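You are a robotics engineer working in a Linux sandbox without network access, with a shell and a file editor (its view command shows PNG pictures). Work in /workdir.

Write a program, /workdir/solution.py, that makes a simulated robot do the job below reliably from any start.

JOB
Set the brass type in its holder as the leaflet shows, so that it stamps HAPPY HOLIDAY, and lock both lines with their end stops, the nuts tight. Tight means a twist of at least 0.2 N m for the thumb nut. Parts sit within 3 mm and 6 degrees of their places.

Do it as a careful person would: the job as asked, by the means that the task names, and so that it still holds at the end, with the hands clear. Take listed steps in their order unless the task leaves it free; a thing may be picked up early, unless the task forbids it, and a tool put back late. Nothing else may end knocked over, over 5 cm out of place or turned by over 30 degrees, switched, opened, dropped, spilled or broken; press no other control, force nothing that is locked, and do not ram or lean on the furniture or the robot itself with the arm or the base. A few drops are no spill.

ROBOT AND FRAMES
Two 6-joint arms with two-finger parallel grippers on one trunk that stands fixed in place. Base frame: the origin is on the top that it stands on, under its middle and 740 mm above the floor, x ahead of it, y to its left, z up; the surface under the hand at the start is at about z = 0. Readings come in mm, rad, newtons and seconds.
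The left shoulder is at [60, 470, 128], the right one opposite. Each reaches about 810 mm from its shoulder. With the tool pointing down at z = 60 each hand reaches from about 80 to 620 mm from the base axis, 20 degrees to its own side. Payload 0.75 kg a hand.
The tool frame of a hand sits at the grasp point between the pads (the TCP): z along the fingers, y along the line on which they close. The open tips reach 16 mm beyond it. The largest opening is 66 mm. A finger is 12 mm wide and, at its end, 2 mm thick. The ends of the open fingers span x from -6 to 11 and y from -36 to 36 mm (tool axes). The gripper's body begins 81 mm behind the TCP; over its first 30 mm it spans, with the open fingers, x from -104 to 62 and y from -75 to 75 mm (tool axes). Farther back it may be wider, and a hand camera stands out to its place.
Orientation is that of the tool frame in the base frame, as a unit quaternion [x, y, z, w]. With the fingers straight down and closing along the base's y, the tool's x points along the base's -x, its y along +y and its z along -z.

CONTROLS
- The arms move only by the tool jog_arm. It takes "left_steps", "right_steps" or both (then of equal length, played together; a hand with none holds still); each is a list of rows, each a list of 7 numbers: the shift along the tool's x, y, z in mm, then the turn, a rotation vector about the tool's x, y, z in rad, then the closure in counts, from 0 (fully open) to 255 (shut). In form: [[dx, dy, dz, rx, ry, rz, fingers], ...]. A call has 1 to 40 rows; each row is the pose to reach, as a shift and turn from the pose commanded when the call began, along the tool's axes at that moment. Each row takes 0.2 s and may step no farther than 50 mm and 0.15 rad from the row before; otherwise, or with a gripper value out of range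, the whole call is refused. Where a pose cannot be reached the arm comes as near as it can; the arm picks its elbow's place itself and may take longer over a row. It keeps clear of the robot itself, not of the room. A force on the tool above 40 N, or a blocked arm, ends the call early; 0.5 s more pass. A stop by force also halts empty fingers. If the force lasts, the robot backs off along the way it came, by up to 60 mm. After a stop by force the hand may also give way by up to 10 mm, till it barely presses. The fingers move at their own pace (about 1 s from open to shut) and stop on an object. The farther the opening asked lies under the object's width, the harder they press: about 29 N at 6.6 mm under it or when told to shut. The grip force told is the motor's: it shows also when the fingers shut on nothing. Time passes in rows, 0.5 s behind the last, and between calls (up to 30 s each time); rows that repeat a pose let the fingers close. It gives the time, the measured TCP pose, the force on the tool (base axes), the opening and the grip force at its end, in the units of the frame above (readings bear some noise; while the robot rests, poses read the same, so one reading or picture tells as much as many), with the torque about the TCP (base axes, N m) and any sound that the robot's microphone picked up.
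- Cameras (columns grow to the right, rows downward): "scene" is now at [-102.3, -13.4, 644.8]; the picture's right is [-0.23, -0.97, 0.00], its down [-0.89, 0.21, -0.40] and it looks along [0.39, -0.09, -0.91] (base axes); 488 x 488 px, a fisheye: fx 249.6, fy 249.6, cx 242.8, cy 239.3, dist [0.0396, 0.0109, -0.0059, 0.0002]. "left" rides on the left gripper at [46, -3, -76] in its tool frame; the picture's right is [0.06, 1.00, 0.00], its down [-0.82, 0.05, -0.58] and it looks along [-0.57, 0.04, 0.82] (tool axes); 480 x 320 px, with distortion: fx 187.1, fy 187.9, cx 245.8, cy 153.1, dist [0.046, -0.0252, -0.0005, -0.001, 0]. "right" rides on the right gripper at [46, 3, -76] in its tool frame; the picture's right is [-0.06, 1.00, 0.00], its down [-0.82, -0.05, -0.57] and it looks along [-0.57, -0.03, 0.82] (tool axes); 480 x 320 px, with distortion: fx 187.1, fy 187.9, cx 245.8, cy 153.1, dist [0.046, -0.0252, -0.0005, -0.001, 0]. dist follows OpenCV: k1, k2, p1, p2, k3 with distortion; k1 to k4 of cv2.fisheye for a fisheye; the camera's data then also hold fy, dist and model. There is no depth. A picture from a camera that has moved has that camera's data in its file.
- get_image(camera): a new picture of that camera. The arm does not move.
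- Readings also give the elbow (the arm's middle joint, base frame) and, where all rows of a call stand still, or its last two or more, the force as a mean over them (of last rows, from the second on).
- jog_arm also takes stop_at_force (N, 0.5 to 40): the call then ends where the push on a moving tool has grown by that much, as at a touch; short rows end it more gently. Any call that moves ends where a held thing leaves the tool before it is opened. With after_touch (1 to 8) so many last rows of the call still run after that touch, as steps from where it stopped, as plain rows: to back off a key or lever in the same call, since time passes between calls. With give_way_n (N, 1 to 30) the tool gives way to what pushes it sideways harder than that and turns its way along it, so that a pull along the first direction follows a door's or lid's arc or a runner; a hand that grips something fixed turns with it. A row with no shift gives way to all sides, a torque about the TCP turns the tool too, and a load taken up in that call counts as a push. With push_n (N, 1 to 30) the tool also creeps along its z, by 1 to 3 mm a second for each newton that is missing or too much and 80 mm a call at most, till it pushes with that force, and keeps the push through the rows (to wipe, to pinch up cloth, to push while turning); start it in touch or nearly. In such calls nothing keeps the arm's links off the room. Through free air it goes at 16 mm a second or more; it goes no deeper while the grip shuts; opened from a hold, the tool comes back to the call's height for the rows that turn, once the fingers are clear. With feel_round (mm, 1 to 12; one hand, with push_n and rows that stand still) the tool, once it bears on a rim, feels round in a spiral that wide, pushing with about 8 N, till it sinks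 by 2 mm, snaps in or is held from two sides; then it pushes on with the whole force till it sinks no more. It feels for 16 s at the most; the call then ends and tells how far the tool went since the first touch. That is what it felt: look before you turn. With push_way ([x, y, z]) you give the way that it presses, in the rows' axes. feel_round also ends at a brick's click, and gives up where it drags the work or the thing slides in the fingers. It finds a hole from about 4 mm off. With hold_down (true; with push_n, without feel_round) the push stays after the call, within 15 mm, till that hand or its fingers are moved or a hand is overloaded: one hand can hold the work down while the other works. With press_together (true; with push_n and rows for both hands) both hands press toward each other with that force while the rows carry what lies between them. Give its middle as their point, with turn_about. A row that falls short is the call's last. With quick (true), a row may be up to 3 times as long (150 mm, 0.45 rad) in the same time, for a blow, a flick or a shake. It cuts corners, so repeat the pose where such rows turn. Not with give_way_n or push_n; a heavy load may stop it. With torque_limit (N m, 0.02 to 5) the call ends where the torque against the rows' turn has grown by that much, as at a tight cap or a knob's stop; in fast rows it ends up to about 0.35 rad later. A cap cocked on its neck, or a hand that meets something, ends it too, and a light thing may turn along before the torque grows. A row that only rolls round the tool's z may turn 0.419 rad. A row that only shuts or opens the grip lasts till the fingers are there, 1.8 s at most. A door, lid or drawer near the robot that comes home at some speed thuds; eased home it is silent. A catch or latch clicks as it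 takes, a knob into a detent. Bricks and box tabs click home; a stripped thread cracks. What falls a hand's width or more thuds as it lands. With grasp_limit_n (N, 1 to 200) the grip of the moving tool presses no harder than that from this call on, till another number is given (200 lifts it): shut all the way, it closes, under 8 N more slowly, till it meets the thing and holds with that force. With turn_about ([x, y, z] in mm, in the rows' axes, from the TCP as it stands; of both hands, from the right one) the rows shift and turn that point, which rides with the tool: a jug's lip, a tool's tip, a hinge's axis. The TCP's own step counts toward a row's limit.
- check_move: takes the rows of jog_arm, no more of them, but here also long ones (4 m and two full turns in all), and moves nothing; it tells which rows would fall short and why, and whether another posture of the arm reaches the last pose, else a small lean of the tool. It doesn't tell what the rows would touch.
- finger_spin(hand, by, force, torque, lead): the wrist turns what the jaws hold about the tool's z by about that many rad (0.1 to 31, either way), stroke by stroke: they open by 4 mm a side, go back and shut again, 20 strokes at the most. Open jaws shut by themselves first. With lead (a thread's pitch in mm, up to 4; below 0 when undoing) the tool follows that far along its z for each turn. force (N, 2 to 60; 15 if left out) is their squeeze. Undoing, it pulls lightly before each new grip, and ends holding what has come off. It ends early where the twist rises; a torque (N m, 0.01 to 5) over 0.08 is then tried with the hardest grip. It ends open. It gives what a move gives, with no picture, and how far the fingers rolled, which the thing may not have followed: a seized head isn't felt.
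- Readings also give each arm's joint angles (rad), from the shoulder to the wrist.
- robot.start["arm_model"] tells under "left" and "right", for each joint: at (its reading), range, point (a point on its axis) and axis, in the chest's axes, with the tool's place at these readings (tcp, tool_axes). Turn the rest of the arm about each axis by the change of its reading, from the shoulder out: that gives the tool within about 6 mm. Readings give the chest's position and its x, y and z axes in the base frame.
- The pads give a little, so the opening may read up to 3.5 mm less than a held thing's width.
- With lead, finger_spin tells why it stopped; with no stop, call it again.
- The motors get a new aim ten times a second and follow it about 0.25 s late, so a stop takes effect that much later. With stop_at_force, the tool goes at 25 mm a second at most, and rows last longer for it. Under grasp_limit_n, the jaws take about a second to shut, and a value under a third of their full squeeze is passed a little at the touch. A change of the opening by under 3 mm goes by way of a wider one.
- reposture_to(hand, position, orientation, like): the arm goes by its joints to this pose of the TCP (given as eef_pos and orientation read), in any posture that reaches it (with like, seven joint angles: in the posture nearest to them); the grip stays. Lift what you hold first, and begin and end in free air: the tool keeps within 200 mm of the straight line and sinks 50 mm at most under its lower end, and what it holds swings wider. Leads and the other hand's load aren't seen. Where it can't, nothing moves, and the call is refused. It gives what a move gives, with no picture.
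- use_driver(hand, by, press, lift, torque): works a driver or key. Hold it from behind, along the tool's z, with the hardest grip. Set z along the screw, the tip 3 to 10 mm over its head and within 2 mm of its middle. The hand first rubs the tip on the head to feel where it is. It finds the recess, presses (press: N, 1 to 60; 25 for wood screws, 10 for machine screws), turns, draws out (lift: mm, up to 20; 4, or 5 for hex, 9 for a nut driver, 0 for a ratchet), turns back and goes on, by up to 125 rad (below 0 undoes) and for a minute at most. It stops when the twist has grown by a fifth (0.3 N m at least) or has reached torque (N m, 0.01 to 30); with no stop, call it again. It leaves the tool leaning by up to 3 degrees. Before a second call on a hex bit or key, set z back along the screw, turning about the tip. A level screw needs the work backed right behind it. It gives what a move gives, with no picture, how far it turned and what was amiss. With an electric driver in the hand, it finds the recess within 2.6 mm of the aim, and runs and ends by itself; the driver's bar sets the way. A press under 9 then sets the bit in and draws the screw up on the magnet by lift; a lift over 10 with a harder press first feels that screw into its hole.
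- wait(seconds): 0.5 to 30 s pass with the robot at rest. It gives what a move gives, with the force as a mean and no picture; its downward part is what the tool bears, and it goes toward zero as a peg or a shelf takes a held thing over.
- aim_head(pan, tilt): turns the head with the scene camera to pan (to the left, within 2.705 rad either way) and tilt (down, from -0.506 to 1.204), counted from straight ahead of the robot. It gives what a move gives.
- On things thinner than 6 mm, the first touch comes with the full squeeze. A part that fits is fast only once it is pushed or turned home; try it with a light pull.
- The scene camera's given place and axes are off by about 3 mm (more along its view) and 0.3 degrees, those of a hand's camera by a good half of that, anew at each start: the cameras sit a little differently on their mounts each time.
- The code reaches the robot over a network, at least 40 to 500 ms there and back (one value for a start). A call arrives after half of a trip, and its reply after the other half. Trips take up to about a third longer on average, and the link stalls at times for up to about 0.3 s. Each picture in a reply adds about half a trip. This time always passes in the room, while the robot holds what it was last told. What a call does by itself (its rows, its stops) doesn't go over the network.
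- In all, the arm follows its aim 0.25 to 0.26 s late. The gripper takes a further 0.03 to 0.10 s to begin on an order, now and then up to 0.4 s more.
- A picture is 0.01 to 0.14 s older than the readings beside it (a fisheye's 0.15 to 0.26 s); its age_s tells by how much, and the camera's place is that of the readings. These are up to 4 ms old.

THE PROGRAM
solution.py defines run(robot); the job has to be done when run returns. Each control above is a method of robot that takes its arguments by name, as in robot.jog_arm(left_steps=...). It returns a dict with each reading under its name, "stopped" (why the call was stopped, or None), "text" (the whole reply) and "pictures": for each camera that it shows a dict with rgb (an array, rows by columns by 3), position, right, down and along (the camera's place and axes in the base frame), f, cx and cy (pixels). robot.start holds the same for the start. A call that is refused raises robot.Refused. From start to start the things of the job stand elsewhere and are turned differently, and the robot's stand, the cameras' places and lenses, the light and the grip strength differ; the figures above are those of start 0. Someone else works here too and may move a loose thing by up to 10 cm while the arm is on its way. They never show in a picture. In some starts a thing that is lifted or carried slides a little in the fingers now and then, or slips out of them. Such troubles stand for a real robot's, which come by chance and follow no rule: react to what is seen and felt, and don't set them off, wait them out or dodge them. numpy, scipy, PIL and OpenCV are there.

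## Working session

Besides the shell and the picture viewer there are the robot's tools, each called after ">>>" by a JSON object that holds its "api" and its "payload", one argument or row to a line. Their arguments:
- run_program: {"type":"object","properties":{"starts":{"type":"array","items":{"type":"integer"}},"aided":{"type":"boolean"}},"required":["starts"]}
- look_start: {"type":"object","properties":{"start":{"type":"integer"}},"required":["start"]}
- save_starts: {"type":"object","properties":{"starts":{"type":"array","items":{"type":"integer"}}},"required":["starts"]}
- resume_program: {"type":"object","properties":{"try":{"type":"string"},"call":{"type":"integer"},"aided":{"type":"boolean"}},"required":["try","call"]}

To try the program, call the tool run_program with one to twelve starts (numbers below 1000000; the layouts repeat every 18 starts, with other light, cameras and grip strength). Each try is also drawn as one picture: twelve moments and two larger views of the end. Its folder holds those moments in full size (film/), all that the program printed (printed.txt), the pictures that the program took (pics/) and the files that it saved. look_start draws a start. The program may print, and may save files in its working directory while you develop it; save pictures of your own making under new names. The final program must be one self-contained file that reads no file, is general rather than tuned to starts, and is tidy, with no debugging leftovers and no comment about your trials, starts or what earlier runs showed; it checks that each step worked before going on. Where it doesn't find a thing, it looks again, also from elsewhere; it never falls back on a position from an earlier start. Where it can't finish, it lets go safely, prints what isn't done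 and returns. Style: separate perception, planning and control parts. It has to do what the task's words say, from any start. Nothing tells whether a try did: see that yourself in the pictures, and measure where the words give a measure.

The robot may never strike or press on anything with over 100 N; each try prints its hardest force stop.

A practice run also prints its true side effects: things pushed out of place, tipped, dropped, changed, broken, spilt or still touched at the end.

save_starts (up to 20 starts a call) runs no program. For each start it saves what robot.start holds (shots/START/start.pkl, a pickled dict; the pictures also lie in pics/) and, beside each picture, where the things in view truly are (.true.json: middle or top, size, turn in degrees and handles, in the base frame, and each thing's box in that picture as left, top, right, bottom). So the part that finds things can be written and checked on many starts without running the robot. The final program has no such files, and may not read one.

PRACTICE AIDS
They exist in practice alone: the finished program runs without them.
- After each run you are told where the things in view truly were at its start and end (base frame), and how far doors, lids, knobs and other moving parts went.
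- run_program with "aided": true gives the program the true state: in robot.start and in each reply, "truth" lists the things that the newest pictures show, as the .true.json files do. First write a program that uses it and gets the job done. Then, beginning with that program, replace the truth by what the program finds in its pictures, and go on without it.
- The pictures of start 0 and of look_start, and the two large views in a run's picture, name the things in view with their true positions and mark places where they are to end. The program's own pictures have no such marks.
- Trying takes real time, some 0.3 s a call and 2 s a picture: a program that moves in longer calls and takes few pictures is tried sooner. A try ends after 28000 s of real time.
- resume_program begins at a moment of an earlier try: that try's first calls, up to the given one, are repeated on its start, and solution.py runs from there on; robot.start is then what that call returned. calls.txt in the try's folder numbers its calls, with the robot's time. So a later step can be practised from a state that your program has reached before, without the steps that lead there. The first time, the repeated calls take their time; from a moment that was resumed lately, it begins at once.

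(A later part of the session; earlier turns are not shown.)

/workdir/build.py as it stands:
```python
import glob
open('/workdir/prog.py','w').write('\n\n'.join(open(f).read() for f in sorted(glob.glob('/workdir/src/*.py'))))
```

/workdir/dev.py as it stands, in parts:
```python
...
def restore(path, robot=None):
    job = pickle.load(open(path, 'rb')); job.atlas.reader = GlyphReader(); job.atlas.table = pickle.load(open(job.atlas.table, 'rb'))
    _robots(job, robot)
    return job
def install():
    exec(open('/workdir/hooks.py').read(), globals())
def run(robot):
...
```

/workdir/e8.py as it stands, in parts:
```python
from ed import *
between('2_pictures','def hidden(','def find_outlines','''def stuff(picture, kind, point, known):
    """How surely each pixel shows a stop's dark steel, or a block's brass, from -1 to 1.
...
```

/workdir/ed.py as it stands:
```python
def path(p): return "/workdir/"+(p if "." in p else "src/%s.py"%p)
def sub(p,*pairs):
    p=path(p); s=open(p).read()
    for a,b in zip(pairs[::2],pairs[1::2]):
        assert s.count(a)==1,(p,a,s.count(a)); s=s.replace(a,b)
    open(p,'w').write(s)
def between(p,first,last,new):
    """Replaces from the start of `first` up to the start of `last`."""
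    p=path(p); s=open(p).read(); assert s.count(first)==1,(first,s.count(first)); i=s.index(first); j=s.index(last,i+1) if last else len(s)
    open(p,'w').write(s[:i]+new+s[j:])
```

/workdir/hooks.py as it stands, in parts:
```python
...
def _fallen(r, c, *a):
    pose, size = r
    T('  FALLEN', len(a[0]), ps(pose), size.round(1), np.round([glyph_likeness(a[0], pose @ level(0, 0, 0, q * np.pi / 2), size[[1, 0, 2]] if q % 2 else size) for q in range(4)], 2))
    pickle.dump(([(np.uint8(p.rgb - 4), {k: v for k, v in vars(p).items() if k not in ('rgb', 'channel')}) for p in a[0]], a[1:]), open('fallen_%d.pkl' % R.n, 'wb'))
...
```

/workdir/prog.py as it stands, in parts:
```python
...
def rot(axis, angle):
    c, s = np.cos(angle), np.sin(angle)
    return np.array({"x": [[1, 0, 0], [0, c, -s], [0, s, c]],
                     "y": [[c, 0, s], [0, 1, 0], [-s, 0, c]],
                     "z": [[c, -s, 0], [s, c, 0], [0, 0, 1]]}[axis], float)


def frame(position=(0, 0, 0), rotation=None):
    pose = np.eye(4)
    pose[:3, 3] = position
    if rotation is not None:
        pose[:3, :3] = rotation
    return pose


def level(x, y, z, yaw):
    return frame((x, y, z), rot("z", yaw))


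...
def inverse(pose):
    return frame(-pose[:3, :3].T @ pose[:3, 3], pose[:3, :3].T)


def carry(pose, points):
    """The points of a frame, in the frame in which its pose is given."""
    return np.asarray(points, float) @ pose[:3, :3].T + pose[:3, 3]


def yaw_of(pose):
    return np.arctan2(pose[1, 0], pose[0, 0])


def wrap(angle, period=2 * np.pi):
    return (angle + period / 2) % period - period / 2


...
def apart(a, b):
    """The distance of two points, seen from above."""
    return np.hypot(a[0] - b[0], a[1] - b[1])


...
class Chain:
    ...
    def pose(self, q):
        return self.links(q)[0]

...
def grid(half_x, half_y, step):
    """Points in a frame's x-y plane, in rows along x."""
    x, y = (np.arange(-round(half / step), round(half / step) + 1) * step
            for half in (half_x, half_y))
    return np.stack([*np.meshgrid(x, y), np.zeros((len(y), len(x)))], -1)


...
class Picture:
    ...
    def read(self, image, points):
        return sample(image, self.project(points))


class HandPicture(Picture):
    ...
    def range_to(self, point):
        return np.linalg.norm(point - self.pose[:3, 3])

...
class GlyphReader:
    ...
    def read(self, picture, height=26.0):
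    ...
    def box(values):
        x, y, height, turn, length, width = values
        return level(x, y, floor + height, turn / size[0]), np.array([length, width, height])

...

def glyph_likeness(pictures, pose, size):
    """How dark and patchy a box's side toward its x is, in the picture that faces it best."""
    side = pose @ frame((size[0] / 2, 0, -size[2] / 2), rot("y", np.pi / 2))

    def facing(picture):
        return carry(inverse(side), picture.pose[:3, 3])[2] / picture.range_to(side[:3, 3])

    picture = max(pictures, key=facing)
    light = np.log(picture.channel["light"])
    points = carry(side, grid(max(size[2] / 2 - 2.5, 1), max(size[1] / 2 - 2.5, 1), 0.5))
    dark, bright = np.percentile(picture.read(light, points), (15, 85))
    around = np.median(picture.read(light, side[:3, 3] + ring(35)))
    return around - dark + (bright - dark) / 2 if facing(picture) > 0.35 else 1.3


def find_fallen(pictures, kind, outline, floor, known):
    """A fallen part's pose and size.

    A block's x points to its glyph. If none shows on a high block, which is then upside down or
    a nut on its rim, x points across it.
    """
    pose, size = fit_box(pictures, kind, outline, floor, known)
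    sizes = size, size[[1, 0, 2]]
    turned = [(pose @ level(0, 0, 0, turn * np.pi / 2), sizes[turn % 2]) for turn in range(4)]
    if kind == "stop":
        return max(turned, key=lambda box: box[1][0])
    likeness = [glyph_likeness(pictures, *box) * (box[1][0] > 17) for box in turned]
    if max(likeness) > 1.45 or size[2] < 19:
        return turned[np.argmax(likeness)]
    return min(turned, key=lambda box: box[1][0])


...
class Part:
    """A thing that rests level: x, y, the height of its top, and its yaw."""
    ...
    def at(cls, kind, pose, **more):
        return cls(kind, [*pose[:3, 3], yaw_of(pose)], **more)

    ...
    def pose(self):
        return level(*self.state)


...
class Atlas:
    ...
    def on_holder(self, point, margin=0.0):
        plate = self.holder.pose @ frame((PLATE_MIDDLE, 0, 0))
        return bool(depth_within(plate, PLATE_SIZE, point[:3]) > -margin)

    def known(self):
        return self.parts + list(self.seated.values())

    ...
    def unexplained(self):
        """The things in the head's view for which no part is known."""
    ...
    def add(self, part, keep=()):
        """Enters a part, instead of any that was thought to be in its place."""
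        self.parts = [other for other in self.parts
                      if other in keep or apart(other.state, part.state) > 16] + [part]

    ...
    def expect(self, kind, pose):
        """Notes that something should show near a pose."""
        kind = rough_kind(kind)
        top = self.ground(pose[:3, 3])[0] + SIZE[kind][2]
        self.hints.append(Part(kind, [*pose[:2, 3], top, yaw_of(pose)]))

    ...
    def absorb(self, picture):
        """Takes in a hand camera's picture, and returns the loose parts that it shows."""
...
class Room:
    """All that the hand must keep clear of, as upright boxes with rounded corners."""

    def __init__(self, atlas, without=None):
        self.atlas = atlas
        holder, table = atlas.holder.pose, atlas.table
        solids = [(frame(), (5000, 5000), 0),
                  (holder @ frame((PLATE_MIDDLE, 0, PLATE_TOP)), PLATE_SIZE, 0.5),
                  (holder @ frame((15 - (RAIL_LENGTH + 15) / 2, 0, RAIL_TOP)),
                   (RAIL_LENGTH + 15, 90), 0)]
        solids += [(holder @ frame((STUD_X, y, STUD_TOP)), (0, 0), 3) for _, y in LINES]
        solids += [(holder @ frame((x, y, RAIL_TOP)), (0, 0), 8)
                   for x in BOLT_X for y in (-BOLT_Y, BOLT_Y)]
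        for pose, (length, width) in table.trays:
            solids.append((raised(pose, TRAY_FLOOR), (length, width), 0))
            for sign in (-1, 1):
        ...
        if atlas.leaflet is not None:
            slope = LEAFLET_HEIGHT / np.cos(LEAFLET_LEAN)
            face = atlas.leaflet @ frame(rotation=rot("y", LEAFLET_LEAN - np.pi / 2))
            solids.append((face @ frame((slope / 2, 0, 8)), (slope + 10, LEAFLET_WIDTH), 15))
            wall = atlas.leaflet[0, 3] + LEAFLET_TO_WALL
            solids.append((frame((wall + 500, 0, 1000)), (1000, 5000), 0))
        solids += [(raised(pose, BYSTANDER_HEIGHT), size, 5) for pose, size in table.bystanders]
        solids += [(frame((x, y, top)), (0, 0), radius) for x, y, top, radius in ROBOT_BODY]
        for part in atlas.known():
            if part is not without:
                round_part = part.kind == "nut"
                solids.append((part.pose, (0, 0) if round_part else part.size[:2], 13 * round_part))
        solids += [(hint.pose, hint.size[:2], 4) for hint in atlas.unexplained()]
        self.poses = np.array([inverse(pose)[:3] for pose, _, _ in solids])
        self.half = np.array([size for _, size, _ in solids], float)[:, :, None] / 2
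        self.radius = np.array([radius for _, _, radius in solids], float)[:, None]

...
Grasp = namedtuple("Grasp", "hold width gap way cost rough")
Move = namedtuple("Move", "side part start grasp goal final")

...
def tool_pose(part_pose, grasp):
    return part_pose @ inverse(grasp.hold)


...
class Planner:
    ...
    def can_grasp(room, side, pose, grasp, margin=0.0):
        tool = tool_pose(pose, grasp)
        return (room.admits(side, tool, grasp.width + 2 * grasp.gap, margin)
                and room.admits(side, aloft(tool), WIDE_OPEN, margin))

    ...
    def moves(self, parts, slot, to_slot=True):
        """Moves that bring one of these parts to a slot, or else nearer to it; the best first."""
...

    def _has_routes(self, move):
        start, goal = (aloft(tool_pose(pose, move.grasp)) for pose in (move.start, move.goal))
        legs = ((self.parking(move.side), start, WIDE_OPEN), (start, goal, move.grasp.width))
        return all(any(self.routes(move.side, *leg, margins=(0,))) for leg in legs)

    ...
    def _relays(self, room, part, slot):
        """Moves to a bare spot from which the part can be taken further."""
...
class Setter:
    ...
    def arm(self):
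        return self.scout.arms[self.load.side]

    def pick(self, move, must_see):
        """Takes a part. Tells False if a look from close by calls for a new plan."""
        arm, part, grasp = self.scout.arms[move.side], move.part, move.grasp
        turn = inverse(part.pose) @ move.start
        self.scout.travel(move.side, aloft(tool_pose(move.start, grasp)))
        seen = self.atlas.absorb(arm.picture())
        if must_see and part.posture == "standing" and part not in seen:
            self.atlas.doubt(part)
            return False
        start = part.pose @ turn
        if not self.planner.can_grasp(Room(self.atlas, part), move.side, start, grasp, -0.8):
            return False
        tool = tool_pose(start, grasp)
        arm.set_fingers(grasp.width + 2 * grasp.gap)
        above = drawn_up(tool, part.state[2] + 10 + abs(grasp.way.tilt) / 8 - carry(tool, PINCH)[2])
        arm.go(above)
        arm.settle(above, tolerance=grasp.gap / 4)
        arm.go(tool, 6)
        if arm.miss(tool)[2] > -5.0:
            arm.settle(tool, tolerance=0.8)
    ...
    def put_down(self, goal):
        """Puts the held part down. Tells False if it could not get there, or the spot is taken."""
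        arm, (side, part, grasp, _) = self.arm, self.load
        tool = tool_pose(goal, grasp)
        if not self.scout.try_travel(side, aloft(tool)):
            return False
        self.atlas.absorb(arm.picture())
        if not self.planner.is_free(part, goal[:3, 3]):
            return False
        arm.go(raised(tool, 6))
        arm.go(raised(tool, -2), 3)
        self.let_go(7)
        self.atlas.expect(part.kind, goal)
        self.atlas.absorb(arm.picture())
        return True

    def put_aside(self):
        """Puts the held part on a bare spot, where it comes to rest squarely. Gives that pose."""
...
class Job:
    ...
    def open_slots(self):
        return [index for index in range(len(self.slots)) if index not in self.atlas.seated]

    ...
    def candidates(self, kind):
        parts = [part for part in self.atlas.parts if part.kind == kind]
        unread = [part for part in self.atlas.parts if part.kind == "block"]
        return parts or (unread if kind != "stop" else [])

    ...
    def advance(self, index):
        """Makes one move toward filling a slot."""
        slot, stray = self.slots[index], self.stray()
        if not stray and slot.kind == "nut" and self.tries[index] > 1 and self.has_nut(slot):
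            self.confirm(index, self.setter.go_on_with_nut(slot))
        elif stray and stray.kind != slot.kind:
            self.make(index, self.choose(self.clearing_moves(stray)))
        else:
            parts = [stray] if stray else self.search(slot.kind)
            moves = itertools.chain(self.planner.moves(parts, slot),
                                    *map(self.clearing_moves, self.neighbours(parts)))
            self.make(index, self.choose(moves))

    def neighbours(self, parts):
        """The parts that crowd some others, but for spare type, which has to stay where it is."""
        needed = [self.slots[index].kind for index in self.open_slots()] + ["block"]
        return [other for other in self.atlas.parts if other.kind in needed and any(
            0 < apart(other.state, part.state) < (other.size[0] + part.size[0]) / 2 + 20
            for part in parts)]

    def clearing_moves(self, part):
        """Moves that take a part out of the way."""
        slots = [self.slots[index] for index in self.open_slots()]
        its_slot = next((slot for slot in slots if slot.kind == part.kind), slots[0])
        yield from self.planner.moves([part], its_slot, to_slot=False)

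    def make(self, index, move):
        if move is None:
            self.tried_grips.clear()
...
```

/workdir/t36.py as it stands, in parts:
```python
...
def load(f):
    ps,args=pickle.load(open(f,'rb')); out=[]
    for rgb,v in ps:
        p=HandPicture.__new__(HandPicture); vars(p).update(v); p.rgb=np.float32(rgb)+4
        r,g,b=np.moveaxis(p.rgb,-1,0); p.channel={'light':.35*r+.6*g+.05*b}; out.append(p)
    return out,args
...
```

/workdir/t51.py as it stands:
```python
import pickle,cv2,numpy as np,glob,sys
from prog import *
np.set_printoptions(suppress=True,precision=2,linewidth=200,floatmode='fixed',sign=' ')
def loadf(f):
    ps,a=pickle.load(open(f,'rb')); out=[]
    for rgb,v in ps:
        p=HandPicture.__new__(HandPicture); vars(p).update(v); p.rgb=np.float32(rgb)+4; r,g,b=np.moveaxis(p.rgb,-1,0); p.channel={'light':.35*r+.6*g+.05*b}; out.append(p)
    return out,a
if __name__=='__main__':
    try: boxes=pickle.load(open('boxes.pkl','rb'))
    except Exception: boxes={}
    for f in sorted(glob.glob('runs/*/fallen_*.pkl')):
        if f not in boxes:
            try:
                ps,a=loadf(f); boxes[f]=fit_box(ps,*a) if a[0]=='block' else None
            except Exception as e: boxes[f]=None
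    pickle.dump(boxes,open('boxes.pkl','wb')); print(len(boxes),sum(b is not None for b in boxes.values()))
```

View /workdir/v/a.png

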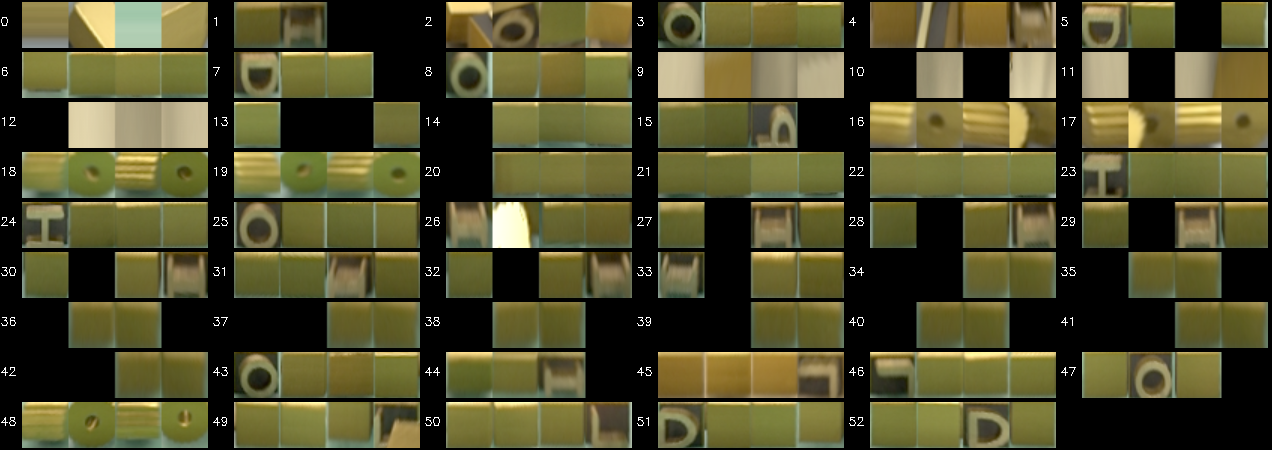

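```bash
cd /workdir; cat > t52.py <<'E'
from t51 import *
boxes=pickle.load(open('boxes.pkl','rb')); n=0; out=[]
for f,b in boxes.items():
    if b is None: continue
    ps,a=loadf(f); pose,size=b; row=[]; old=[]
    for t in range(4):
        P=pose@level(0,0,0,t*np.pi/2); s=size[[1,0,2]] if t%2 else size
        side=P@frame((s[0]/2,0,-s[2]/2),rot('y',np.pi/2))
        fac=lambda p: carry(inverse(side),p.pose[:3,3])[2]/p.range_to(side[:3,3])
        p=max(ps,key=fac); g=carry(side,grid(max(s[2]/2-2.5,1),max(s[1]/2-2.5,1),.5))
        r,gr,bl=np.moveaxis(np.log(p.read(p.rgb,g)),-1,0)
        row.append(np.median((r+gr)/2-bl) if fac(p)>.35 else np.nan); old.append(glyph_likeness(ps,P,s))
    out.append('%2d %s %s h%2.0f'%(n,' '.join('%.2f'%v if v==v else '  - ' for v in row),'', size[2])); n+=1
for i in range(0,len(out),3): print('   |   '.join(out[i:i+3]))
E
python3 t52.py
```

```text
 0 0.81 0.81 0.09 0.96  h19   |    1 1.26 0.62   -    -   h11   |    2 1.27 0.74 1.17 1.39  h20
 3 0.62 1.18 1.36 1.18  h18   |    4 1.40 0.53 1.50 0.85  h 9   |    5 0.62 1.18   -  1.16  h17
 6 1.15 1.12 1.12 1.11  h22   |    7 0.66 1.16 1.11   -   h17   |    8 0.55 1.09 1.29 1.06  h17
 9 0.39 1.35 0.42 0.41  h 4   |   10   -  0.42   -  0.40  h-17   |   11 0.39   -  0.40 1.34  h-4
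12   -  0.39 0.42 0.40  h-3   |   13 0.99   -    -  1.04  h22   |   14   -  0.99 0.98 0.98  h23
15 1.04 1.08 0.48   -   h15   |   16 1.11 1.08 1.16 1.17  h17   |   17 1.14 1.16 1.12 1.09  h18
18 1.10 1.20 1.13 1.36  h22   |   19 1.10 1.18 1.12 1.20  h23   |   20   -  1.08 1.08 1.10  h22
21 1.09 1.10 0.98 1.05  h23   |   22 1.03 1.01 1.02 1.02  h22   |   23 0.52 1.03 1.03 1.01  h16
24 0.49 1.12 1.09 1.03  h17   |   25 0.60 1.18 1.06 1.14  h17   |   26 0.64 0.49 1.07 1.23  h10
27 1.10   -  0.66 1.22  h10   |   28 1.08   -  1.22 0.67  h 9   |   29 1.16   -  0.65 1.21  h10
30 1.05   -  1.14 0.68  h 9   |   31 1.10 1.08 0.68 1.23  h10   |   32 1.07   -  1.23 0.68  h 9
33 0.56   -  1.17 1.33  h10   |   34   -    -  1.16 1.24  h 8   |   35   -  1.18 1.24   -   h 8
36   -  1.22 1.25   -   h 9   |   37   -    -  1.20 1.23  h 9   |   38   -  1.19 1.24   -   h 8
39   -    -  1.21 1.24  h 8   |   40   -  1.21 1.25   -   h 8   |   41   -    -  1.23 1.27  h 8
42   -    -  1.22 1.22  h 9   |   43 0.61 1.21 1.38 1.19  h18   |   44 1.21 1.18 0.62   -   h12
45 1.51 1.59 1.47 0.68  h15   |   46 0.64 1.14 1.14 1.18  h15   |   47 1.10 0.58 1.13   -   h17
48 1.18 1.35 1.23 1.32  h21   |   49 1.18 1.07 1.14 0.83  h14   |   50 1.14 1.13 1.16 0.60  h14
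51 0.59 1.17 1.10 1.12  h22   |   52 1.11 1.08 0.58 1.14  h21
```

```bash
cd /workdir; cat > e9.py <<'E'
from ed import *
between('2_pictures','def glyph_likeness(','def find_fallen(','''def yellowness(pictures, pose, size):
    """How yellow a box's side toward its x is, in the picture that faces it best, if any does."""
    side = pose @ frame((size[0] / 2, 0, -size[2] / 2), rot("y", np.pi / 2))

    def facing(picture):
        return carry(inverse(side), picture.pose[:3, 3])[2] / picture.range_to(side[:3, 3])

    picture = max(pictures, key=facing)
    points = carry(side, grid(max(size[2] / 2 - 2.5, 1), max(size[1] / 2 - 2.5, 1), 0.5))
    red, green, blue = np.log(picture.read(picture.rgb, points)).T
    return np.median((red + green) / 2 - blue) if facing(picture) > 0.35 else np.nan


''')
sub('2_pictures','''    A block's x points to its glyph. If none shows on a high block, which is then upside down or
    a nut on its rim, x points across it.
''','''    A block's x points to its glyph, which is its least yellow side. If none shows on a high
    block, which is then upside down or a nut on its rim, x points across it.
''','''    likeness = [glyph_likeness(pictures, *box) * (box[1][0] > 17) for box in turned]
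    if max(likeness) > 1.45 or size[2] < 19:
        return turned[np.argmax(likeness)]
''','''    yellow = np.array([yellowness(pictures, *box) for box in turned])
    plainness = np.nan_to_num(yellow / np.nanmax([*yellow, 1.1]), nan=0.76)
    plainness += [box[1][0] < 17 for box in turned]
    if plainness.min() < 0.74 or size[2] < 19:
        return turned[plainness.argmin()]
''')
sub('5_plan','''    """All that the hand must keep clear of, as upright boxes with rounded corners."""

    def __init__(self, atlas, without=None):
''','''    """All that the hand must keep clear of, as upright boxes with rounded corners.

    With some slack, the fingers may nudge loose parts by so much.
    """

    def __init__(self, atlas, without=None, slack=0.0):
''','''        for part in atlas.known():
            if part is not without:
                round_part = part.kind == "nut"
                solids.append((part.pose, (0, 0) if round_part else part.size[:2], 13 * round_part))
        solids += [(hint.pose, hint.size[:2], 4) for hint in atlas.unexplained()]
''','''        for part in atlas.known():
            give = slack * (part in atlas.parts)
            if part is not without:
                solids.append((part.pose, (0, 0), 13 - give) if part.kind == "nut" else
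                              (part.pose, np.subtract(part.size[:2], 2 * give).clip(0), 0))
        solids += [(hint.pose, np.subtract(hint.size[:2], 2 * slack), 4)
                   for hint in atlas.unexplained()]
''','''Move = namedtuple("Move", "side part start grasp goal final")''','''Move = namedtuple("Move", "side part start grasp goal final slack", defaults=[0.0])''',
'''    def _has_routes(self, move):
''','''    def nudging_moves(self, parts, slot):
        """Moves to a bare spot for which the fingers must get in between a part and others."""
        for slack, part in itertools.product((3.0, 6.0), parts):
            for move in self._relays(Room(self.atlas, part, slack), part, slot):
                if self._has_routes(move):
                    yield move._replace(grasp=move.grasp._replace(rough=True), slack=slack)

    def _has_routes(self, move):
''')
sub('7_job','''        start = part.pose @ turn
        if not self.planner.can_grasp(Room(self.atlas, part), move.side, start, grasp, -0.8):
''','''        start, room = part.pose @ turn, Room(self.atlas, part, move.slack)
        if not self.planner.can_grasp(room, move.side, start, grasp, -0.8):
''','''        self.atlas.expect(part.kind, goal)
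        self.atlas.absorb(arm.picture())
''','''        self.atlas.expect(part.kind, goal)
        if part.kind == "block" and goal[2, 2] > 0.9:
            self.atlas.add(Part.at(part.kind, goal, size=part.size, posture=part.posture))
        self.atlas.absorb(arm.picture())
''','''                                    *map(self.clearing_moves, self.neighbours(parts)))
''','''                                    *map(self.clearing_moves, self.neighbours(parts)),
                                    self.planner.nudging_moves(parts, slot))
''','''        yield from self.planner.moves([part], its_slot, to_slot=False)
''','''        yield from self.planner.moves([part], its_slot, to_slot=False)
        if self.atlas.on_holder(part.state):
            yield from self.planner.nudging_moves([part], its_slot)
''')
sub('hooks.py','glyph_likeness(a[0]','yellowness(a[0]')
E
python3 e9.py; python3 build.py; awk 'length>100' prog.py
cat > t53.py <<'E'
import glob,dev,numpy as np,time
from prog import *
np.set_printoptions(suppress=True,precision=1)
for r,c,kind in (('022_start9',679,'I'),('022_start3',281,'O')):
    ck=min((f for f in glob.glob(f'runs/{r}/ck_*.pkl') if int(f.split('_')[-1][:-4])>=c),key=lambda f:int(f.split('_')[-1][:-4]))
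    job=dev.restore(ck); A,P=job.atlas,job.planner; parts=job.candidates(kind); print(ck,[(p.kind,p.state) for p in A.parts if apart(p.state,parts[0].state)<50])
    slot=job.slots[job.open_slots()[0]]; t=time.time()
    print(len(list(itertools.islice(P.moves(parts,slot),5))),time.time()-t)
    for m in itertools.islice(P.nudging_moves(parts,slot),0,20,3): print(m.side,m.slack,m.grasp.way,m.grasp.gap,tool_pose(m.start,m.grasp)[:3,3],m.goal[:3,3])
    print(time.time()-t)
E
python3 t53.py; python3 - <<'E'
from t51 import *
import prog
boxes=pickle.load(open('boxes.pkl','rb')); o=[]
for f,b in boxes.items():
    if b is None: continue
    ps,a=loadf(f); prog.fit_box=lambda *x:b; pose,size=find_fallen(ps,*a); o.append(int(round(wrap(yaw_of(pose)-yaw_of(b[0]))/(np.pi/2)))%4)
print(list(enumerate(o)))
E
```

```text
runs/022_start9/ck_681.pkl [('E', array([382.4, 344.6,  28.4,  -1.5])), ('H', array([380.8, 392.9,  28.3,   1.6])), ('I', array([370.2, 356.7,  28. ,   1.4]))]
0 0.3450593948364258
left 6.0 Way(turn=0, tilt=0, shift=(-3.5, 0)) 7 [370.  355.7  31.5] [260. 100.  23.]
left 6.0 Way(turn=180, tilt=0, shift=(-3.5, 0)) 7 [369.1 350.8  31.5] [260. 100.  23.]
left 6.0 Way(turn=0, tilt=-12, shift=(-3.5, 0)) 7 [369.5 353.2  31.8] [260. 100.  23.]
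left 6.0 Way(turn=0, tilt=12, shift=(-3.5, 0)) 7 [370.5 358.1  30.7] [260. 100.  23.]
left 6.0 Way(turn=90, tilt=12, shift=(0.0, 0)) 7 [365.4 357.6  30.7] [260. 100.  23.]
left 6.0 Way(turn=180, tilt=12, shift=(-3.5, 0)) 7 [368.6 348.4  30.7] [260. 100.  23.]
left 6.0 Way(turn=270, tilt=-12, shift=(0.0, 0)) 7 [370.2 356.7  31.8] [260. 100.  23.]
2.00197434425354
runs/022_start3/ck_281.pkl [('block', array([ 590.1, -424.9,    8.5,   -1.3]))]
0 0.30895447731018066
0.7119400501251221
[(0, 2), (1, 1), (2, 1), (3, 0), (4, 1), (5, 0), (6, 0), (7, 0), (8, 0), (9, 3), (10, 3), (11, 1), (12, 1), (13, 1), (14, 1), (15, 2), (16, 0), (17, 2), (18, 1), (19, 1), (20, 1), (21, 1), (22, 1), (23, 0), (24, 0), (25, 0), (26, 1), (27, 2), (28, 3), (29, 2), (30, 3), (31, 2), (32, 3), (33, 0), (34, 0), (35, 0), (36, 0), (37, 0), (38, 0), (39, 0), (40, 0), (41, 0), (42, 0), (43, 0), (44, 2), (45, 3), (46, 0), (47, 1), (48, 1), (49, 3), (50, 3), (51, 0), (52, 2)]
```

```bash
cd /workdir && wc -l src/*.py && cat cap.txt plan.json && cat solution.py && cat hooks.py && cat x_drop.py
```

```text
   213 src/1_common.py
   492 src/2_pictures.py
   102 src/3_table.py
   289 src/4_atlas.py
   397 src/5_plan.py
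   191 src/6_arm.py
   691 src/7_job.py
  2375 total
3900
{"0": "drop_test(job,0)", "3": "drop_test(job,3)", "4": "drop_test(job,4)", "7": "drop_test(job,7)", "9": "drop_test(job,9)",
 "1": "nut_test(job,'off',(0,2.8))", "2": "nut_test(job,'off',(2.8,0))", "5": "nut_test(job,'off',(0,-2.2))", "12": "nut_test(job,'break')",
 "14": "nut_test(job,'flip',(2,))", "15": "nut_test(job,'flip',(1,))", "16": "nut_test(job,'flip',(2,))"}
import sys
sys.path.insert(0, '/workdir')
from dev import run
def _adv(job, index):
    checkpoint(job, '%d %s' % (index, job.slots[index].kind))
wrapm(Job, 'advance', before=_adv)
wrapm(Job, 'start_afresh', before=lambda job: checkpoint(job, 'afresh'))
wrapm(Job, 'finish', before=lambda job: checkpoint(job, 'finish'))
def _held(ok, c, s, m, **k):
    if ok: T('  held opening', s.arm.opening, 'hold-plan', s.load.grasp.hold[:3, 3] - m.grasp.hold[:3, 3], d(s.load.grasp.hold[:3, :3] @ m.grasp.hold[:3, :3].T))
    else: T('  REPLAN')
wrapm(Setter, 'pick', before=lambda s, m, **k: T('pick', m.side, m.part.kind, m.part.posture, ps(m.start), 'way %.0f %.0f %.0f' % (m.grasp.way.turn, m.grasp.way.tilt, np.hypot(*m.grasp.way.shift)), 'gap', m.grasp.gap, 'cost %.1f' % m.grasp.cost, 'final' if m.final else 'relay ' + ps(m.goal)), after=_held)
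wrapm(Setter, 'put_aside', before=lambda s: T('ASIDE'))
wrapm(Setter, 'insert', after=lambda r, c, *a: T('  inserted', r))
wrapm(Setter, 'tighten', after=lambda r, c, *a: T('  tight', r)); Setter.tighten = staticmethod(Setter.tighten)
wrapm(Scout, 'examine', after=lambda r, c, s, h: T('EXAMINE', h.state))
wrapm(Scout, 'view_table', after=lambda r, c, s: T('TABLE parts', ''.join(p.kind[0] for p in s.atlas.parts), 'unexplained', [(h.kind, h.state[:2].round()) for h in s.atlas.unexplained()] if s.atlas.parts else len(s.atlas.hints)))
wrapm(Job, 'prepare', after=lambda r, c, s: T('SURVEY parts', ''.join(sorted(p.kind[0] for p in s.atlas.parts)), 'unexplained', [(h.kind, h.state[:2].round()) for h in s.atlas.unexplained()]))
wrapm(Arm, 'settle', before=lambda a, goal, point=PINCH, tolerance=.35: (R.n, a.miss(goal, point)),
      after=lambda r, c, a, goal, point=PINCH, tolerance=.35: T('  settle', c[1], '->', a.miss(goal, point), d(goal[:3, :3] @ a.pose[:3, :3].T), 'n', R.n - c[0]))
wrapm(Arm, 'go', after=lambda r, c, a, goal, *x, **k: T('  go z %.1f miss(holder axes)' % goal[2, 3], a.miss(goal) @ a.atlas.holder.pose[:3, :3], d(goal[:3, :3] @ a.pose[:3, :3].T), 'F', R.last.get(a.side + '_contact_force'), 'op', a.opening) if goal[2, 3] < 84 else None)
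wrapm(Arm, 'roll', after=lambda r, c, a, angle, *x, **k: T('  roll %.2f' % angle, r if r is None else '%.2f' % r, 'q6 %.2f' % a.joints[5], carry(inverse(a.atlas.holder.pose), carry(a.pose, (0, 0, 12))), 'op', a.opening))
def _pic(p, c, a):
    T('  picture', a.side, ps(a.pose))
    pickle.dump((p.side, p.opening, p.pose, p.joints, a.pose), open('pic_%d.pkl' % R.n, 'wb'))
wrapm(Arm, 'picture', after=_pic)
wrapm(Atlas, 'absorb', after=lambda r, c, A, p, **k: T('  seen', ''.join(q.kind if len(q.kind) == 1 else '(%s)' % q.kind for q in r), 'parts', len(A.parts), 'unexpl', len(A.unexplained()), 'words', A.words_seen(p.side), 'off', np.degrees(A.offsets(p.side)), A.errors[p.side][6:9], 'holder', A.holder.state[:2], '%.2f' % np.degrees(A.holder.state[3])))
_fit = Pattern.fit
def _pfit(s, *a, **k):
    m = _fit(s, *a, **k); Pattern.last = m.score; return m
Pattern.fit = _pfit
wrapm(prog, 'find_mark', after=lambda m, c, pic, kind, *a: T('  mark', kind, '%.2f' % Pattern.last, None if m is None else (m[:2, 3], '%.1f' % np.degrees(yaw_of(m)))))
wrapm(prog, 'find_stop', after=lambda m, c, pic, pose, reach, on_steel=False: on_steel and T('  mark stop-set', '%.2f' % Pattern.last, None if m is None else ((inverse(pose) @ m.pose)[:2, 3], '%.1f' % np.degrees(yaw_of(inverse(pose) @ m.pose)))))
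wrapm(prog, 'find_outlines', after=lambda r, c, pic, kind, *a: T('  blocks', [(kind, ps(p), s.round()) for p, s in r]))
def _fallen(r, c, *a):
    pose, size = r
    T('  FALLEN', len(a[0]), ps(pose), size.round(1), np.round([yellowness(a[0], pose @ level(0, 0, 0, q * np.pi / 2), size[[1, 0, 2]] if q % 2 else size) for q in range(4)], 2))
    pickle.dump(([(np.uint8(p.rgb - 4), {k: v for k, v in vars(p).items() if k not in ('rgb', 'channel')}) for p in a[0]], a[1:]), open('fallen_%d.pkl' % R.n, 'wb'))
wrapm(prog, 'find_fallen', after=_fallen)
_mi = Mishap.__init__
def _mishap(s, *a):
    _mi(s, *a); T('MISHAP', *a)
Mishap.__init__ = _mishap
START = int(os.getcwd().split('start')[-1])
_plan = json.load(open('/workdir/plan.json')).get(str(START))
if _plan: wrapm(Job, 'work', before=lambda job: exec(_plan, globals(), dict(job=job)))
exec(open('/workdir/x_drop.py').read(), globals())
wrapm(Arm, 'can_follow', after=lambda r, c, a, *p: None if r else T('  CANNOT', a.side, ps(p[-1][-1]), R.last['text'].split('(', 1)[-1][:60]))
wrapm(Scout, 'view_table', after=lambda r, c, s: R.truth and T('TRUTH', [(t['name'].split()[-1], t['centre'], t.get('tilt'), t.get('yaw')) for t in (R.truth if isinstance(R.truth, list) else R.truth['things']) if t.get('tilt')]))
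_att = Job.attempt
def _attempt(step, *a):
    def traced():
        try: step(*a)
        except Mishap: raise
        except Exception: T('MISHAP CRASH', traceback.format_exc()); raise
    return _att(traced)
Job.attempt = staticmethod(_attempt)
wrapm(Arm, 'is_held_down', after=lambda r, c, a: T('  inserted pull', r))
wrapm(Job, 'has_nut', after=lambda r, c, *a: T('  inserted has_nut', r))
# dev experiment: drop parts on purpose, then let the job recover them
def drop_test(job, seed):
    rng=np.random.default_rng(seed); A=job.atlas; P=job.planner
    full=job_slots(); widths=np.array([TYPE_WIDTH[k] for k in 'OLID'])
    job.slots=[Slot(k,frame((x,-25.,PLATE_TOP+23))) for k,x in zip('OLID',widths/2-widths.cumsum())]+[full[15],full[17]]
    job.tries=[0]*6
    for slot,where in zip(job.slots,rng.permutation(['table','table','tray','holder']).tolist()+['table','table']):
        parts=[p for p in A.parts if p.kind==slot.kind]
        if not parts: continue
        try:
            m=job.choose(P.moves(parts,slot))
            if not m or not job.setter.pick(m,must_see=True): continue
            arm=job.setter.arm
            for k in range(200):
                if where=='table': sp=A.table.bare_spots(30); s=sp[rng.integers(len(sp))]
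                elif where=='tray': s=carry(A.table.trays[rng.integers(len(A.table.trays))][0],(*rng.uniform(-50,50,2),0))[:2]
                else: s=carry(A.holder.pose,(rng.uniform(-170,10),rng.uniform(-45,45),0))[:2]
                a=rng.uniform(0,6.3); tool=frame((*s,85),pointing_down(rng.uniform(0,6.3),rng.uniform(-.25,.25))); end=frame((40*np.cos(a),40*np.sin(a),0))@tool
                R_=Room(A)
                if R_.admits(m.side,tool,66,5) and R_.admits(m.side,end,66,5) and apart(s,(0,0))>170 and apart(np.abs(s),(60,470))>230 and job.scout.try_travel(m.side,tool): break
            T('DROP',slot.kind,where,s); arm.closure=0; arm.go(end,20); job.setter.load=None
        except Mishap: job.free_hands()
    job.recover(job.start_afresh)
def nut_test(job, mode, first=(0,0)):
    job.slots=job_slots()[14:]; job.tries=[0]*4
    if mode=='off':
        f=Setter.insert
        def ins(s,place,hover,tries,*a):
            return f(s,place,hover,((first,)+tries) if a else tries,*a)
        Setter.insert=ins
    if mode=='flip':
        for p in [p for p in job.atlas.parts if p.kind=='nut'][:first[0]]:
            try:
                m=job.choose(job.planner.moves([p],job.slots[2]))
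                if m and job.setter.pick(m,must_see=True): T('DROP flip'); job.setter.turn_nut_over(job.slots[2])
            except Mishap: job.free_hands()
        job.recover(job.start_afresh)
    if mode=='break':
        f=Setter.screw_down; n=[0]
        def sd(s,side,slot):
            n[0]+=1
            if n[0]==1: raise Mishap('test')
            return f(s,side,slot)
        Setter.screw_down=sd
```

```bash
cd /workdir && cat dev.py && cat src/6_arm.py
```

```text
"""Development wrapper: traces to trace.txt, checkpoints for resume_program."""
import sys, os, pickle, time, traceback, json, importlib.util
import numpy as np
np.set_printoptions(suppress=True, linewidth=200, precision=2)
spec = importlib.util.spec_from_file_location('prog', '/workdir/prog.py'); prog = importlib.util.module_from_spec(spec); sys.modules['prog'] = prog; spec.loader.exec_module(prog)
from prog import *
F = None; R = None; T0 = time.time(); CAP = float(open('/workdir/cap.txt').read())
def T(*a):
    print('[%d %.0fs]' % (R.n, R.t), *a, file=F, flush=True)
class Proxy:
    def __init__(s, robot): s.r = robot; s.n = 0; s.t = 0; s.start = robot.start; s.Refused = robot.Refused; s.truth = None
    def __getattr__(s, name):
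        f = getattr(s.r, name)
        def call(**kw):
            if time.time() - T0 > CAP: raise SystemExit('dev time cap')
            s.n += 1
            rep = f(**kw); s.t = rep.get('time_s', s.t); s.last = rep
            if rep.get('truth'): s.truth = rep['truth']
            if rep.get('stopped') or name in ('finger_spin',): T('REPLY', name, rep['stopped'], '|', ' / '.join(l for l in rep['text'].split('\n') if not l.startswith(('left', 'right', 'chest', 'head', 'time'))))
            elif 'sound' in rep.get('text', '') or 'heard' in rep.get('text', ''): T('SOUND', [l for l in rep['text'].split('\n') if 'sound' in l or 'heard' in l])
            return rep
        return call
def wrapm(cls, name, before=None, after=None):
    if not hasattr(cls, name): return
    f = getattr(cls, name)
    def g(*a, **k):
        c = before(*a, **k) if before else None
        r = f(*a, **k)
        if after: after(r, c, *a, **k)
        return r
    setattr(cls, name, g)
def d(R_): return np.degrees(turn_vector(R_))
def ps(P): return '%s yaw %.0f' % (P[:3, 3].round(1), np.degrees(yaw_of(P)))
def _robots(job, robot):
    job.scout.robot = robot
    for a in job.scout.arms.values(): a.robot = robot
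def checkpoint(job, tag):
    saved = job.scout.robot; rd = job.atlas.reader; job.atlas.reader = None; _robots(job, None)
    tb = job.atlas.table
    if not hasattr(tb, 'file'):
        tb.file = os.path.abspath('table_%d.pkl' % R.n); pickle.dump(tb, open(tb.file, 'wb'))
    job.atlas.table = tb.file
    pickle.dump(job, open('ck_%d.pkl' % R.n, 'wb'))
    job.atlas.reader = rd; job.atlas.table = tb; _robots(job, saved)
    T('=== checkpoint', tag)
def restore(path, robot=None):
    job = pickle.load(open(path, 'rb')); job.atlas.reader = GlyphReader(); job.atlas.table = pickle.load(open(job.atlas.table, 'rb'))
    _robots(job, robot)
    return job
def install():
    exec(open('/workdir/hooks.py').read(), globals())
def run(robot):
    global F, R
    F = open('trace.txt', 'w'); R = Proxy(robot); install(); t0 = time.time()
    cfg = json.load(open('/workdir/resume.json')) if os.path.exists('/workdir/resume.json') else {}
    try:
        if robot.start.get('time_s', 0) > 1 and cfg:
            import shutil; shutil.copy('/workdir/runs/%s/start.pkl' % cfg['try'], 'start.pkl')
            R.n = cfg['call']; job = restore('/workdir/runs/%s/ck_%d.pkl' % (cfg['try'], cfg['call']), R)
            globals().update(job=job, robot=R); exec(cfg.get('code', 'job.work(); job.finish()'), globals())
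        else:
            pickle.dump(robot.start, open('start.pkl', 'wb')); prog.run(R)
    except BaseException:
        T(traceback.format_exc()); print(traceback.format_exc().strip().split(chr(10))[-1][:200])
    print('calls', R.n, 'sim %.0f' % R.t, 'real %.0f' % (time.time() - t0))
# =============================================================================
# Control: one arm
# =============================================================================

MOST_LEAD = 5.0  # how much nearer to the arm's base than the hand its command may lie


class Mishap(Exception):
    """A step did not work."""


class Arm:
    """Takes a hand to true poses, making up for the arm's reading errors, sag and friction."""

    def __init__(self, robot, side, atlas):
        self.robot, self.side, self.atlas = robot, side, atlas
        self.chain = atlas.chains[side]
        self.closure = 0
        self.joints = self.opening = self.time = self.command = None
        self.command_known = False
        self._note(robot.start)
        self.lose_command()

    def _note(self, reply):
        joints = np.array(reply[f"{self.side}_joint angles"])[Chain.JOINTS] * self.chain.signs
        rest = reply[f"{self.side}_eef_pos"] - self.chain.pose(joints)[:3, 3]
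        self.joints = joints + np.linalg.pinv(self.chain.jacobian(joints)[:3]) @ rest
        self.opening, self.time = reply[f"{self.side}_opening"], reply["time_s"]

    @property
    def pose(self):
        return self.chain.pose(self.joints + self.atlas.offsets(self.side))

    @property
    def wrist_roll(self):
        return self.joints[5] + self.atlas.offsets(self.side)[5]

    def _aim(self, joints, way=np.zeros(6, int)):
        """The command that takes each joint to a reading from below (1) or above (-1)."""
        reach = apart(self.chain.links(joints)[1][3], self.chain.shoulder)
        forward = np.radians([0.25, -0.12, 0.3, 0.42, 0.4, 0.28])
        backward = np.radians([-0.25, -0.004 * reach, -1.1, -0.42, -0.55, -0.28])
        lead = (forward + backward) / 2 + 0.45 * way * (forward - backward)
        return joints + lead

    def lose_command(self):
        """After a call that ended by itself, the command can only be guessed."""
        self.command, self.command_known = self.chain.pose(self._aim(self.joints)), False

    def pin_command(self):
        """Sets a guessed command anew where the hand is. This needs free air."""
        if self.command_known:
            return
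        aim = self._aim(self.joints)
        pose = self.chain.pose(aim)
        try:
            self._note(self.robot.reposture_to(
                hand=self.side, position=pose[:3, 3].tolist(),
                orientation=Rotation.from_matrix(pose[:3, :3]).as_quat().tolist(),
                like=np.insert(aim * self.chain.signs, 2, 0).tolist()))
        except self.robot.Refused:
            return
        self.command, self.command_known = pose, True

    def _rows(self, commands):
        steps = [inverse(self.command) @ pose for pose in commands]
        return [[*step[:3, 3].tolist(), *turn_vector(step[:3, :3]).tolist(), self.closure]
                for step in steps]

    def can_follow(self, *paths):
        """Asks the robot whether it gets along paths that pass its body without meeting itself."""
        poses = [pose for path in paths for pose in path[::-(len(path) // 18 + 1)][::-1]]
        if all(pose[2, 3] > 200 or min(apart(pose[:3, 3], body) for body in
                                       ((0, 0), self.chain.shoulder)) > 260 for pose in poses):
            return True
        offsets = self.atlas.offsets(self.side)
        poses = [frame(rot("z", from_arm_base(pose[:3, 3])[1]) @ (-MOST_LEAD, 0, 0)) @ pose
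                 if pose[2, 3] < 200 and from_arm_base(pose[:3, 3])[0] < 260 else pose
                 for pose in poses]
        rows = self._rows([self.chain.pose(self.chain.joints(pose) - offsets) for pose in poses])
        last = np.zeros(3)
        for row in rows:
            turn = np.array(row[3:6])
            other_way_round = turn * (1 - 2 * np.pi / max(np.linalg.norm(turn), 1e-9))
            last = min(turn, other_way_round, key=lambda turn: np.linalg.norm(turn - last))
            row[3:6] = last.tolist()
        rows = list(itertools.takewhile(lambda row: np.linalg.norm(row[3:6]) < 5.3, rows))
        return "fall short" not in self.robot.check_move(**{f"{self.side}_steps": rows})["text"]

    def _play(self, commands):
        while commands:
            rows = list(itertools.takewhile(lambda row: np.linalg.norm(row[3:6]) < 2.6,
                                            self._rows(commands[:40])))
            reply = self.robot.jog_arm(**{f"{self.side}_steps": rows})
            self._note(reply)
            if reply["stopped"] or "approached as far as" in reply["text"]:
                self.lose_command()
                raise Mishap(f"the {self.side} arm stopped: {reply['stopped'] or 'out of reach'}")
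            self.command, commands = commands[len(rows) - 1], commands[len(rows):]

    def _drive(self, postures, extra_lead=np.zeros((3, 6))):
        """Goes through postures, and ends in ever shorter steps so as not to overshoot."""
        steps = np.diff([self.joints, *postures], axis=0)
        ways = np.sign(steps).astype(int) * (np.abs(steps) > 3e-4)
        aims = [self._aim(joints, way) + extra_lead[way, np.arange(6)]
                for joints, way in zip(postures, ways)]
        halvings = int(np.clip(np.log2(np.abs(steps[-1]).max() / 8e-4 + 1), 1, 5))
        aims[-1:-1] = [aims[-1] - steps[-1] / 2 ** count for count in range(1, halvings + 1)]
        aims += [aims[-1], self._aim(postures[-1])]
        commands = [self.command]
        for aim in aims:
            commands += straight(commands[-1], self.chain.pose(aim), 45)
        self._play(commands[1:])
        return ways[-1]

    def follow(self, path):
        offsets = self.atlas.offsets(self.side)
        self._drive([self.chain.joints(pose) - offsets for pose in path])

    def go(self, goal, step=12.0):
        self.follow(straight(self.pose, goal, step))

    def miss(self, goal, point=PINCH):
        """How far a point of the tool is from where a goal has it."""
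        return carry(goal, point) - carry(self.pose, point)

    def settle(self, goal, point=PINCH, tolerance=0.35):
        """Brings a point of the tool to its place. Small errors are left to shoulder and wrist."""
        extra_lead = np.zeros((3, 6))
        for _ in range(6):
            miss, twist = self.miss(goal, point), turn_vector(goal[:3, :3] @ self.pose[:3, :3].T)
            if (np.hypot(*miss[:2]) < tolerance and abs(miss[2]) < tolerance + 0.5
                    and abs(twist[2]) < 0.015 and np.hypot(*twist[:2]) < 0.025):
                return
            before = self.joints
            true_joints = before + self.atlas.offsets(self.side)
            change = self.chain.joints(goal) - true_joints
            if np.linalg.norm(miss) < 3 and np.hypot(*twist[:2]) < 0.02:
                slopes = self.chain.jacobian(true_joints, point)[[0, 1, 2, 5]]
                change = np.zeros(6)
                if abs(miss[2]) > tolerance + 0.3:
                    change[1] = miss[2] / slopes[2, 1]
                rest = np.r_[miss, twist[2]] - slopes @ change
                change[3:] = np.linalg.solve(slopes[[0, 1, 3], 3:], rest[[0, 1, 3]])
            way = self._drive([before + change], extra_lead=extra_lead)
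            short = np.clip(before + change - self.joints, -0.004, 0.004) * np.abs(way)
            extra_lead[way, np.arange(6)] += 0.6 * short

    def rise(self):
        """Goes straight up to where the hand may travel."""
        if self.pose[2, 3] < TRAVEL_HEIGHT - 5:
            self.go(aloft(self.pose))
        self.pin_command()

    def relax(self):
        """Takes the strain out of the arm where it stands."""
        self._drive([self.joints])

    def is_held_down(self):
        """Tries with a light pull whether what the hand grips is fast."""
        pulled = raised(self.pose, 6)
        self.go(pulled, 3)
        is_short = self.miss(pulled)[2] > 3
        self.relax()
        return is_short

    def set_fingers(self, opening):
        closure = round(255 * (1 - np.clip(opening / WIDE_OPEN, 0, 1)))
        if closure != self.closure:
            self.closure = closure
            self._play([self.command] * 2)

    def roll(self, angle, step=0.4, **limit):
        """Rolls the hand about its axis. Gives the twist that it meets, or None if stopped."""
        count = int(abs(angle) / step) + 1
        rows = [[0, 0, 0, 0, 0, float(angle * min(row / count, 1)), self.closure]
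                for row in range(1, count + 3)]
        reply = self.robot.jog_arm(**{f"{self.side}_steps": rows}, **limit)
        self._note(reply)
        if reply["stopped"]:
            self.lose_command()
            return None
        self.command = self.command @ level(0, 0, 0, angle)
        return -np.dot(reply[f"{self.side}_ft_torque"], self.pose[:3, 2])

    def picture(self):
        data = self.robot.get_image(camera=self.side)["pictures"][self.side]
        picture = HandPicture(data, self.side, self.chain, self.opening)
        self.joints = picture.joints
        self.atlas.correct(picture)
        return picture
```

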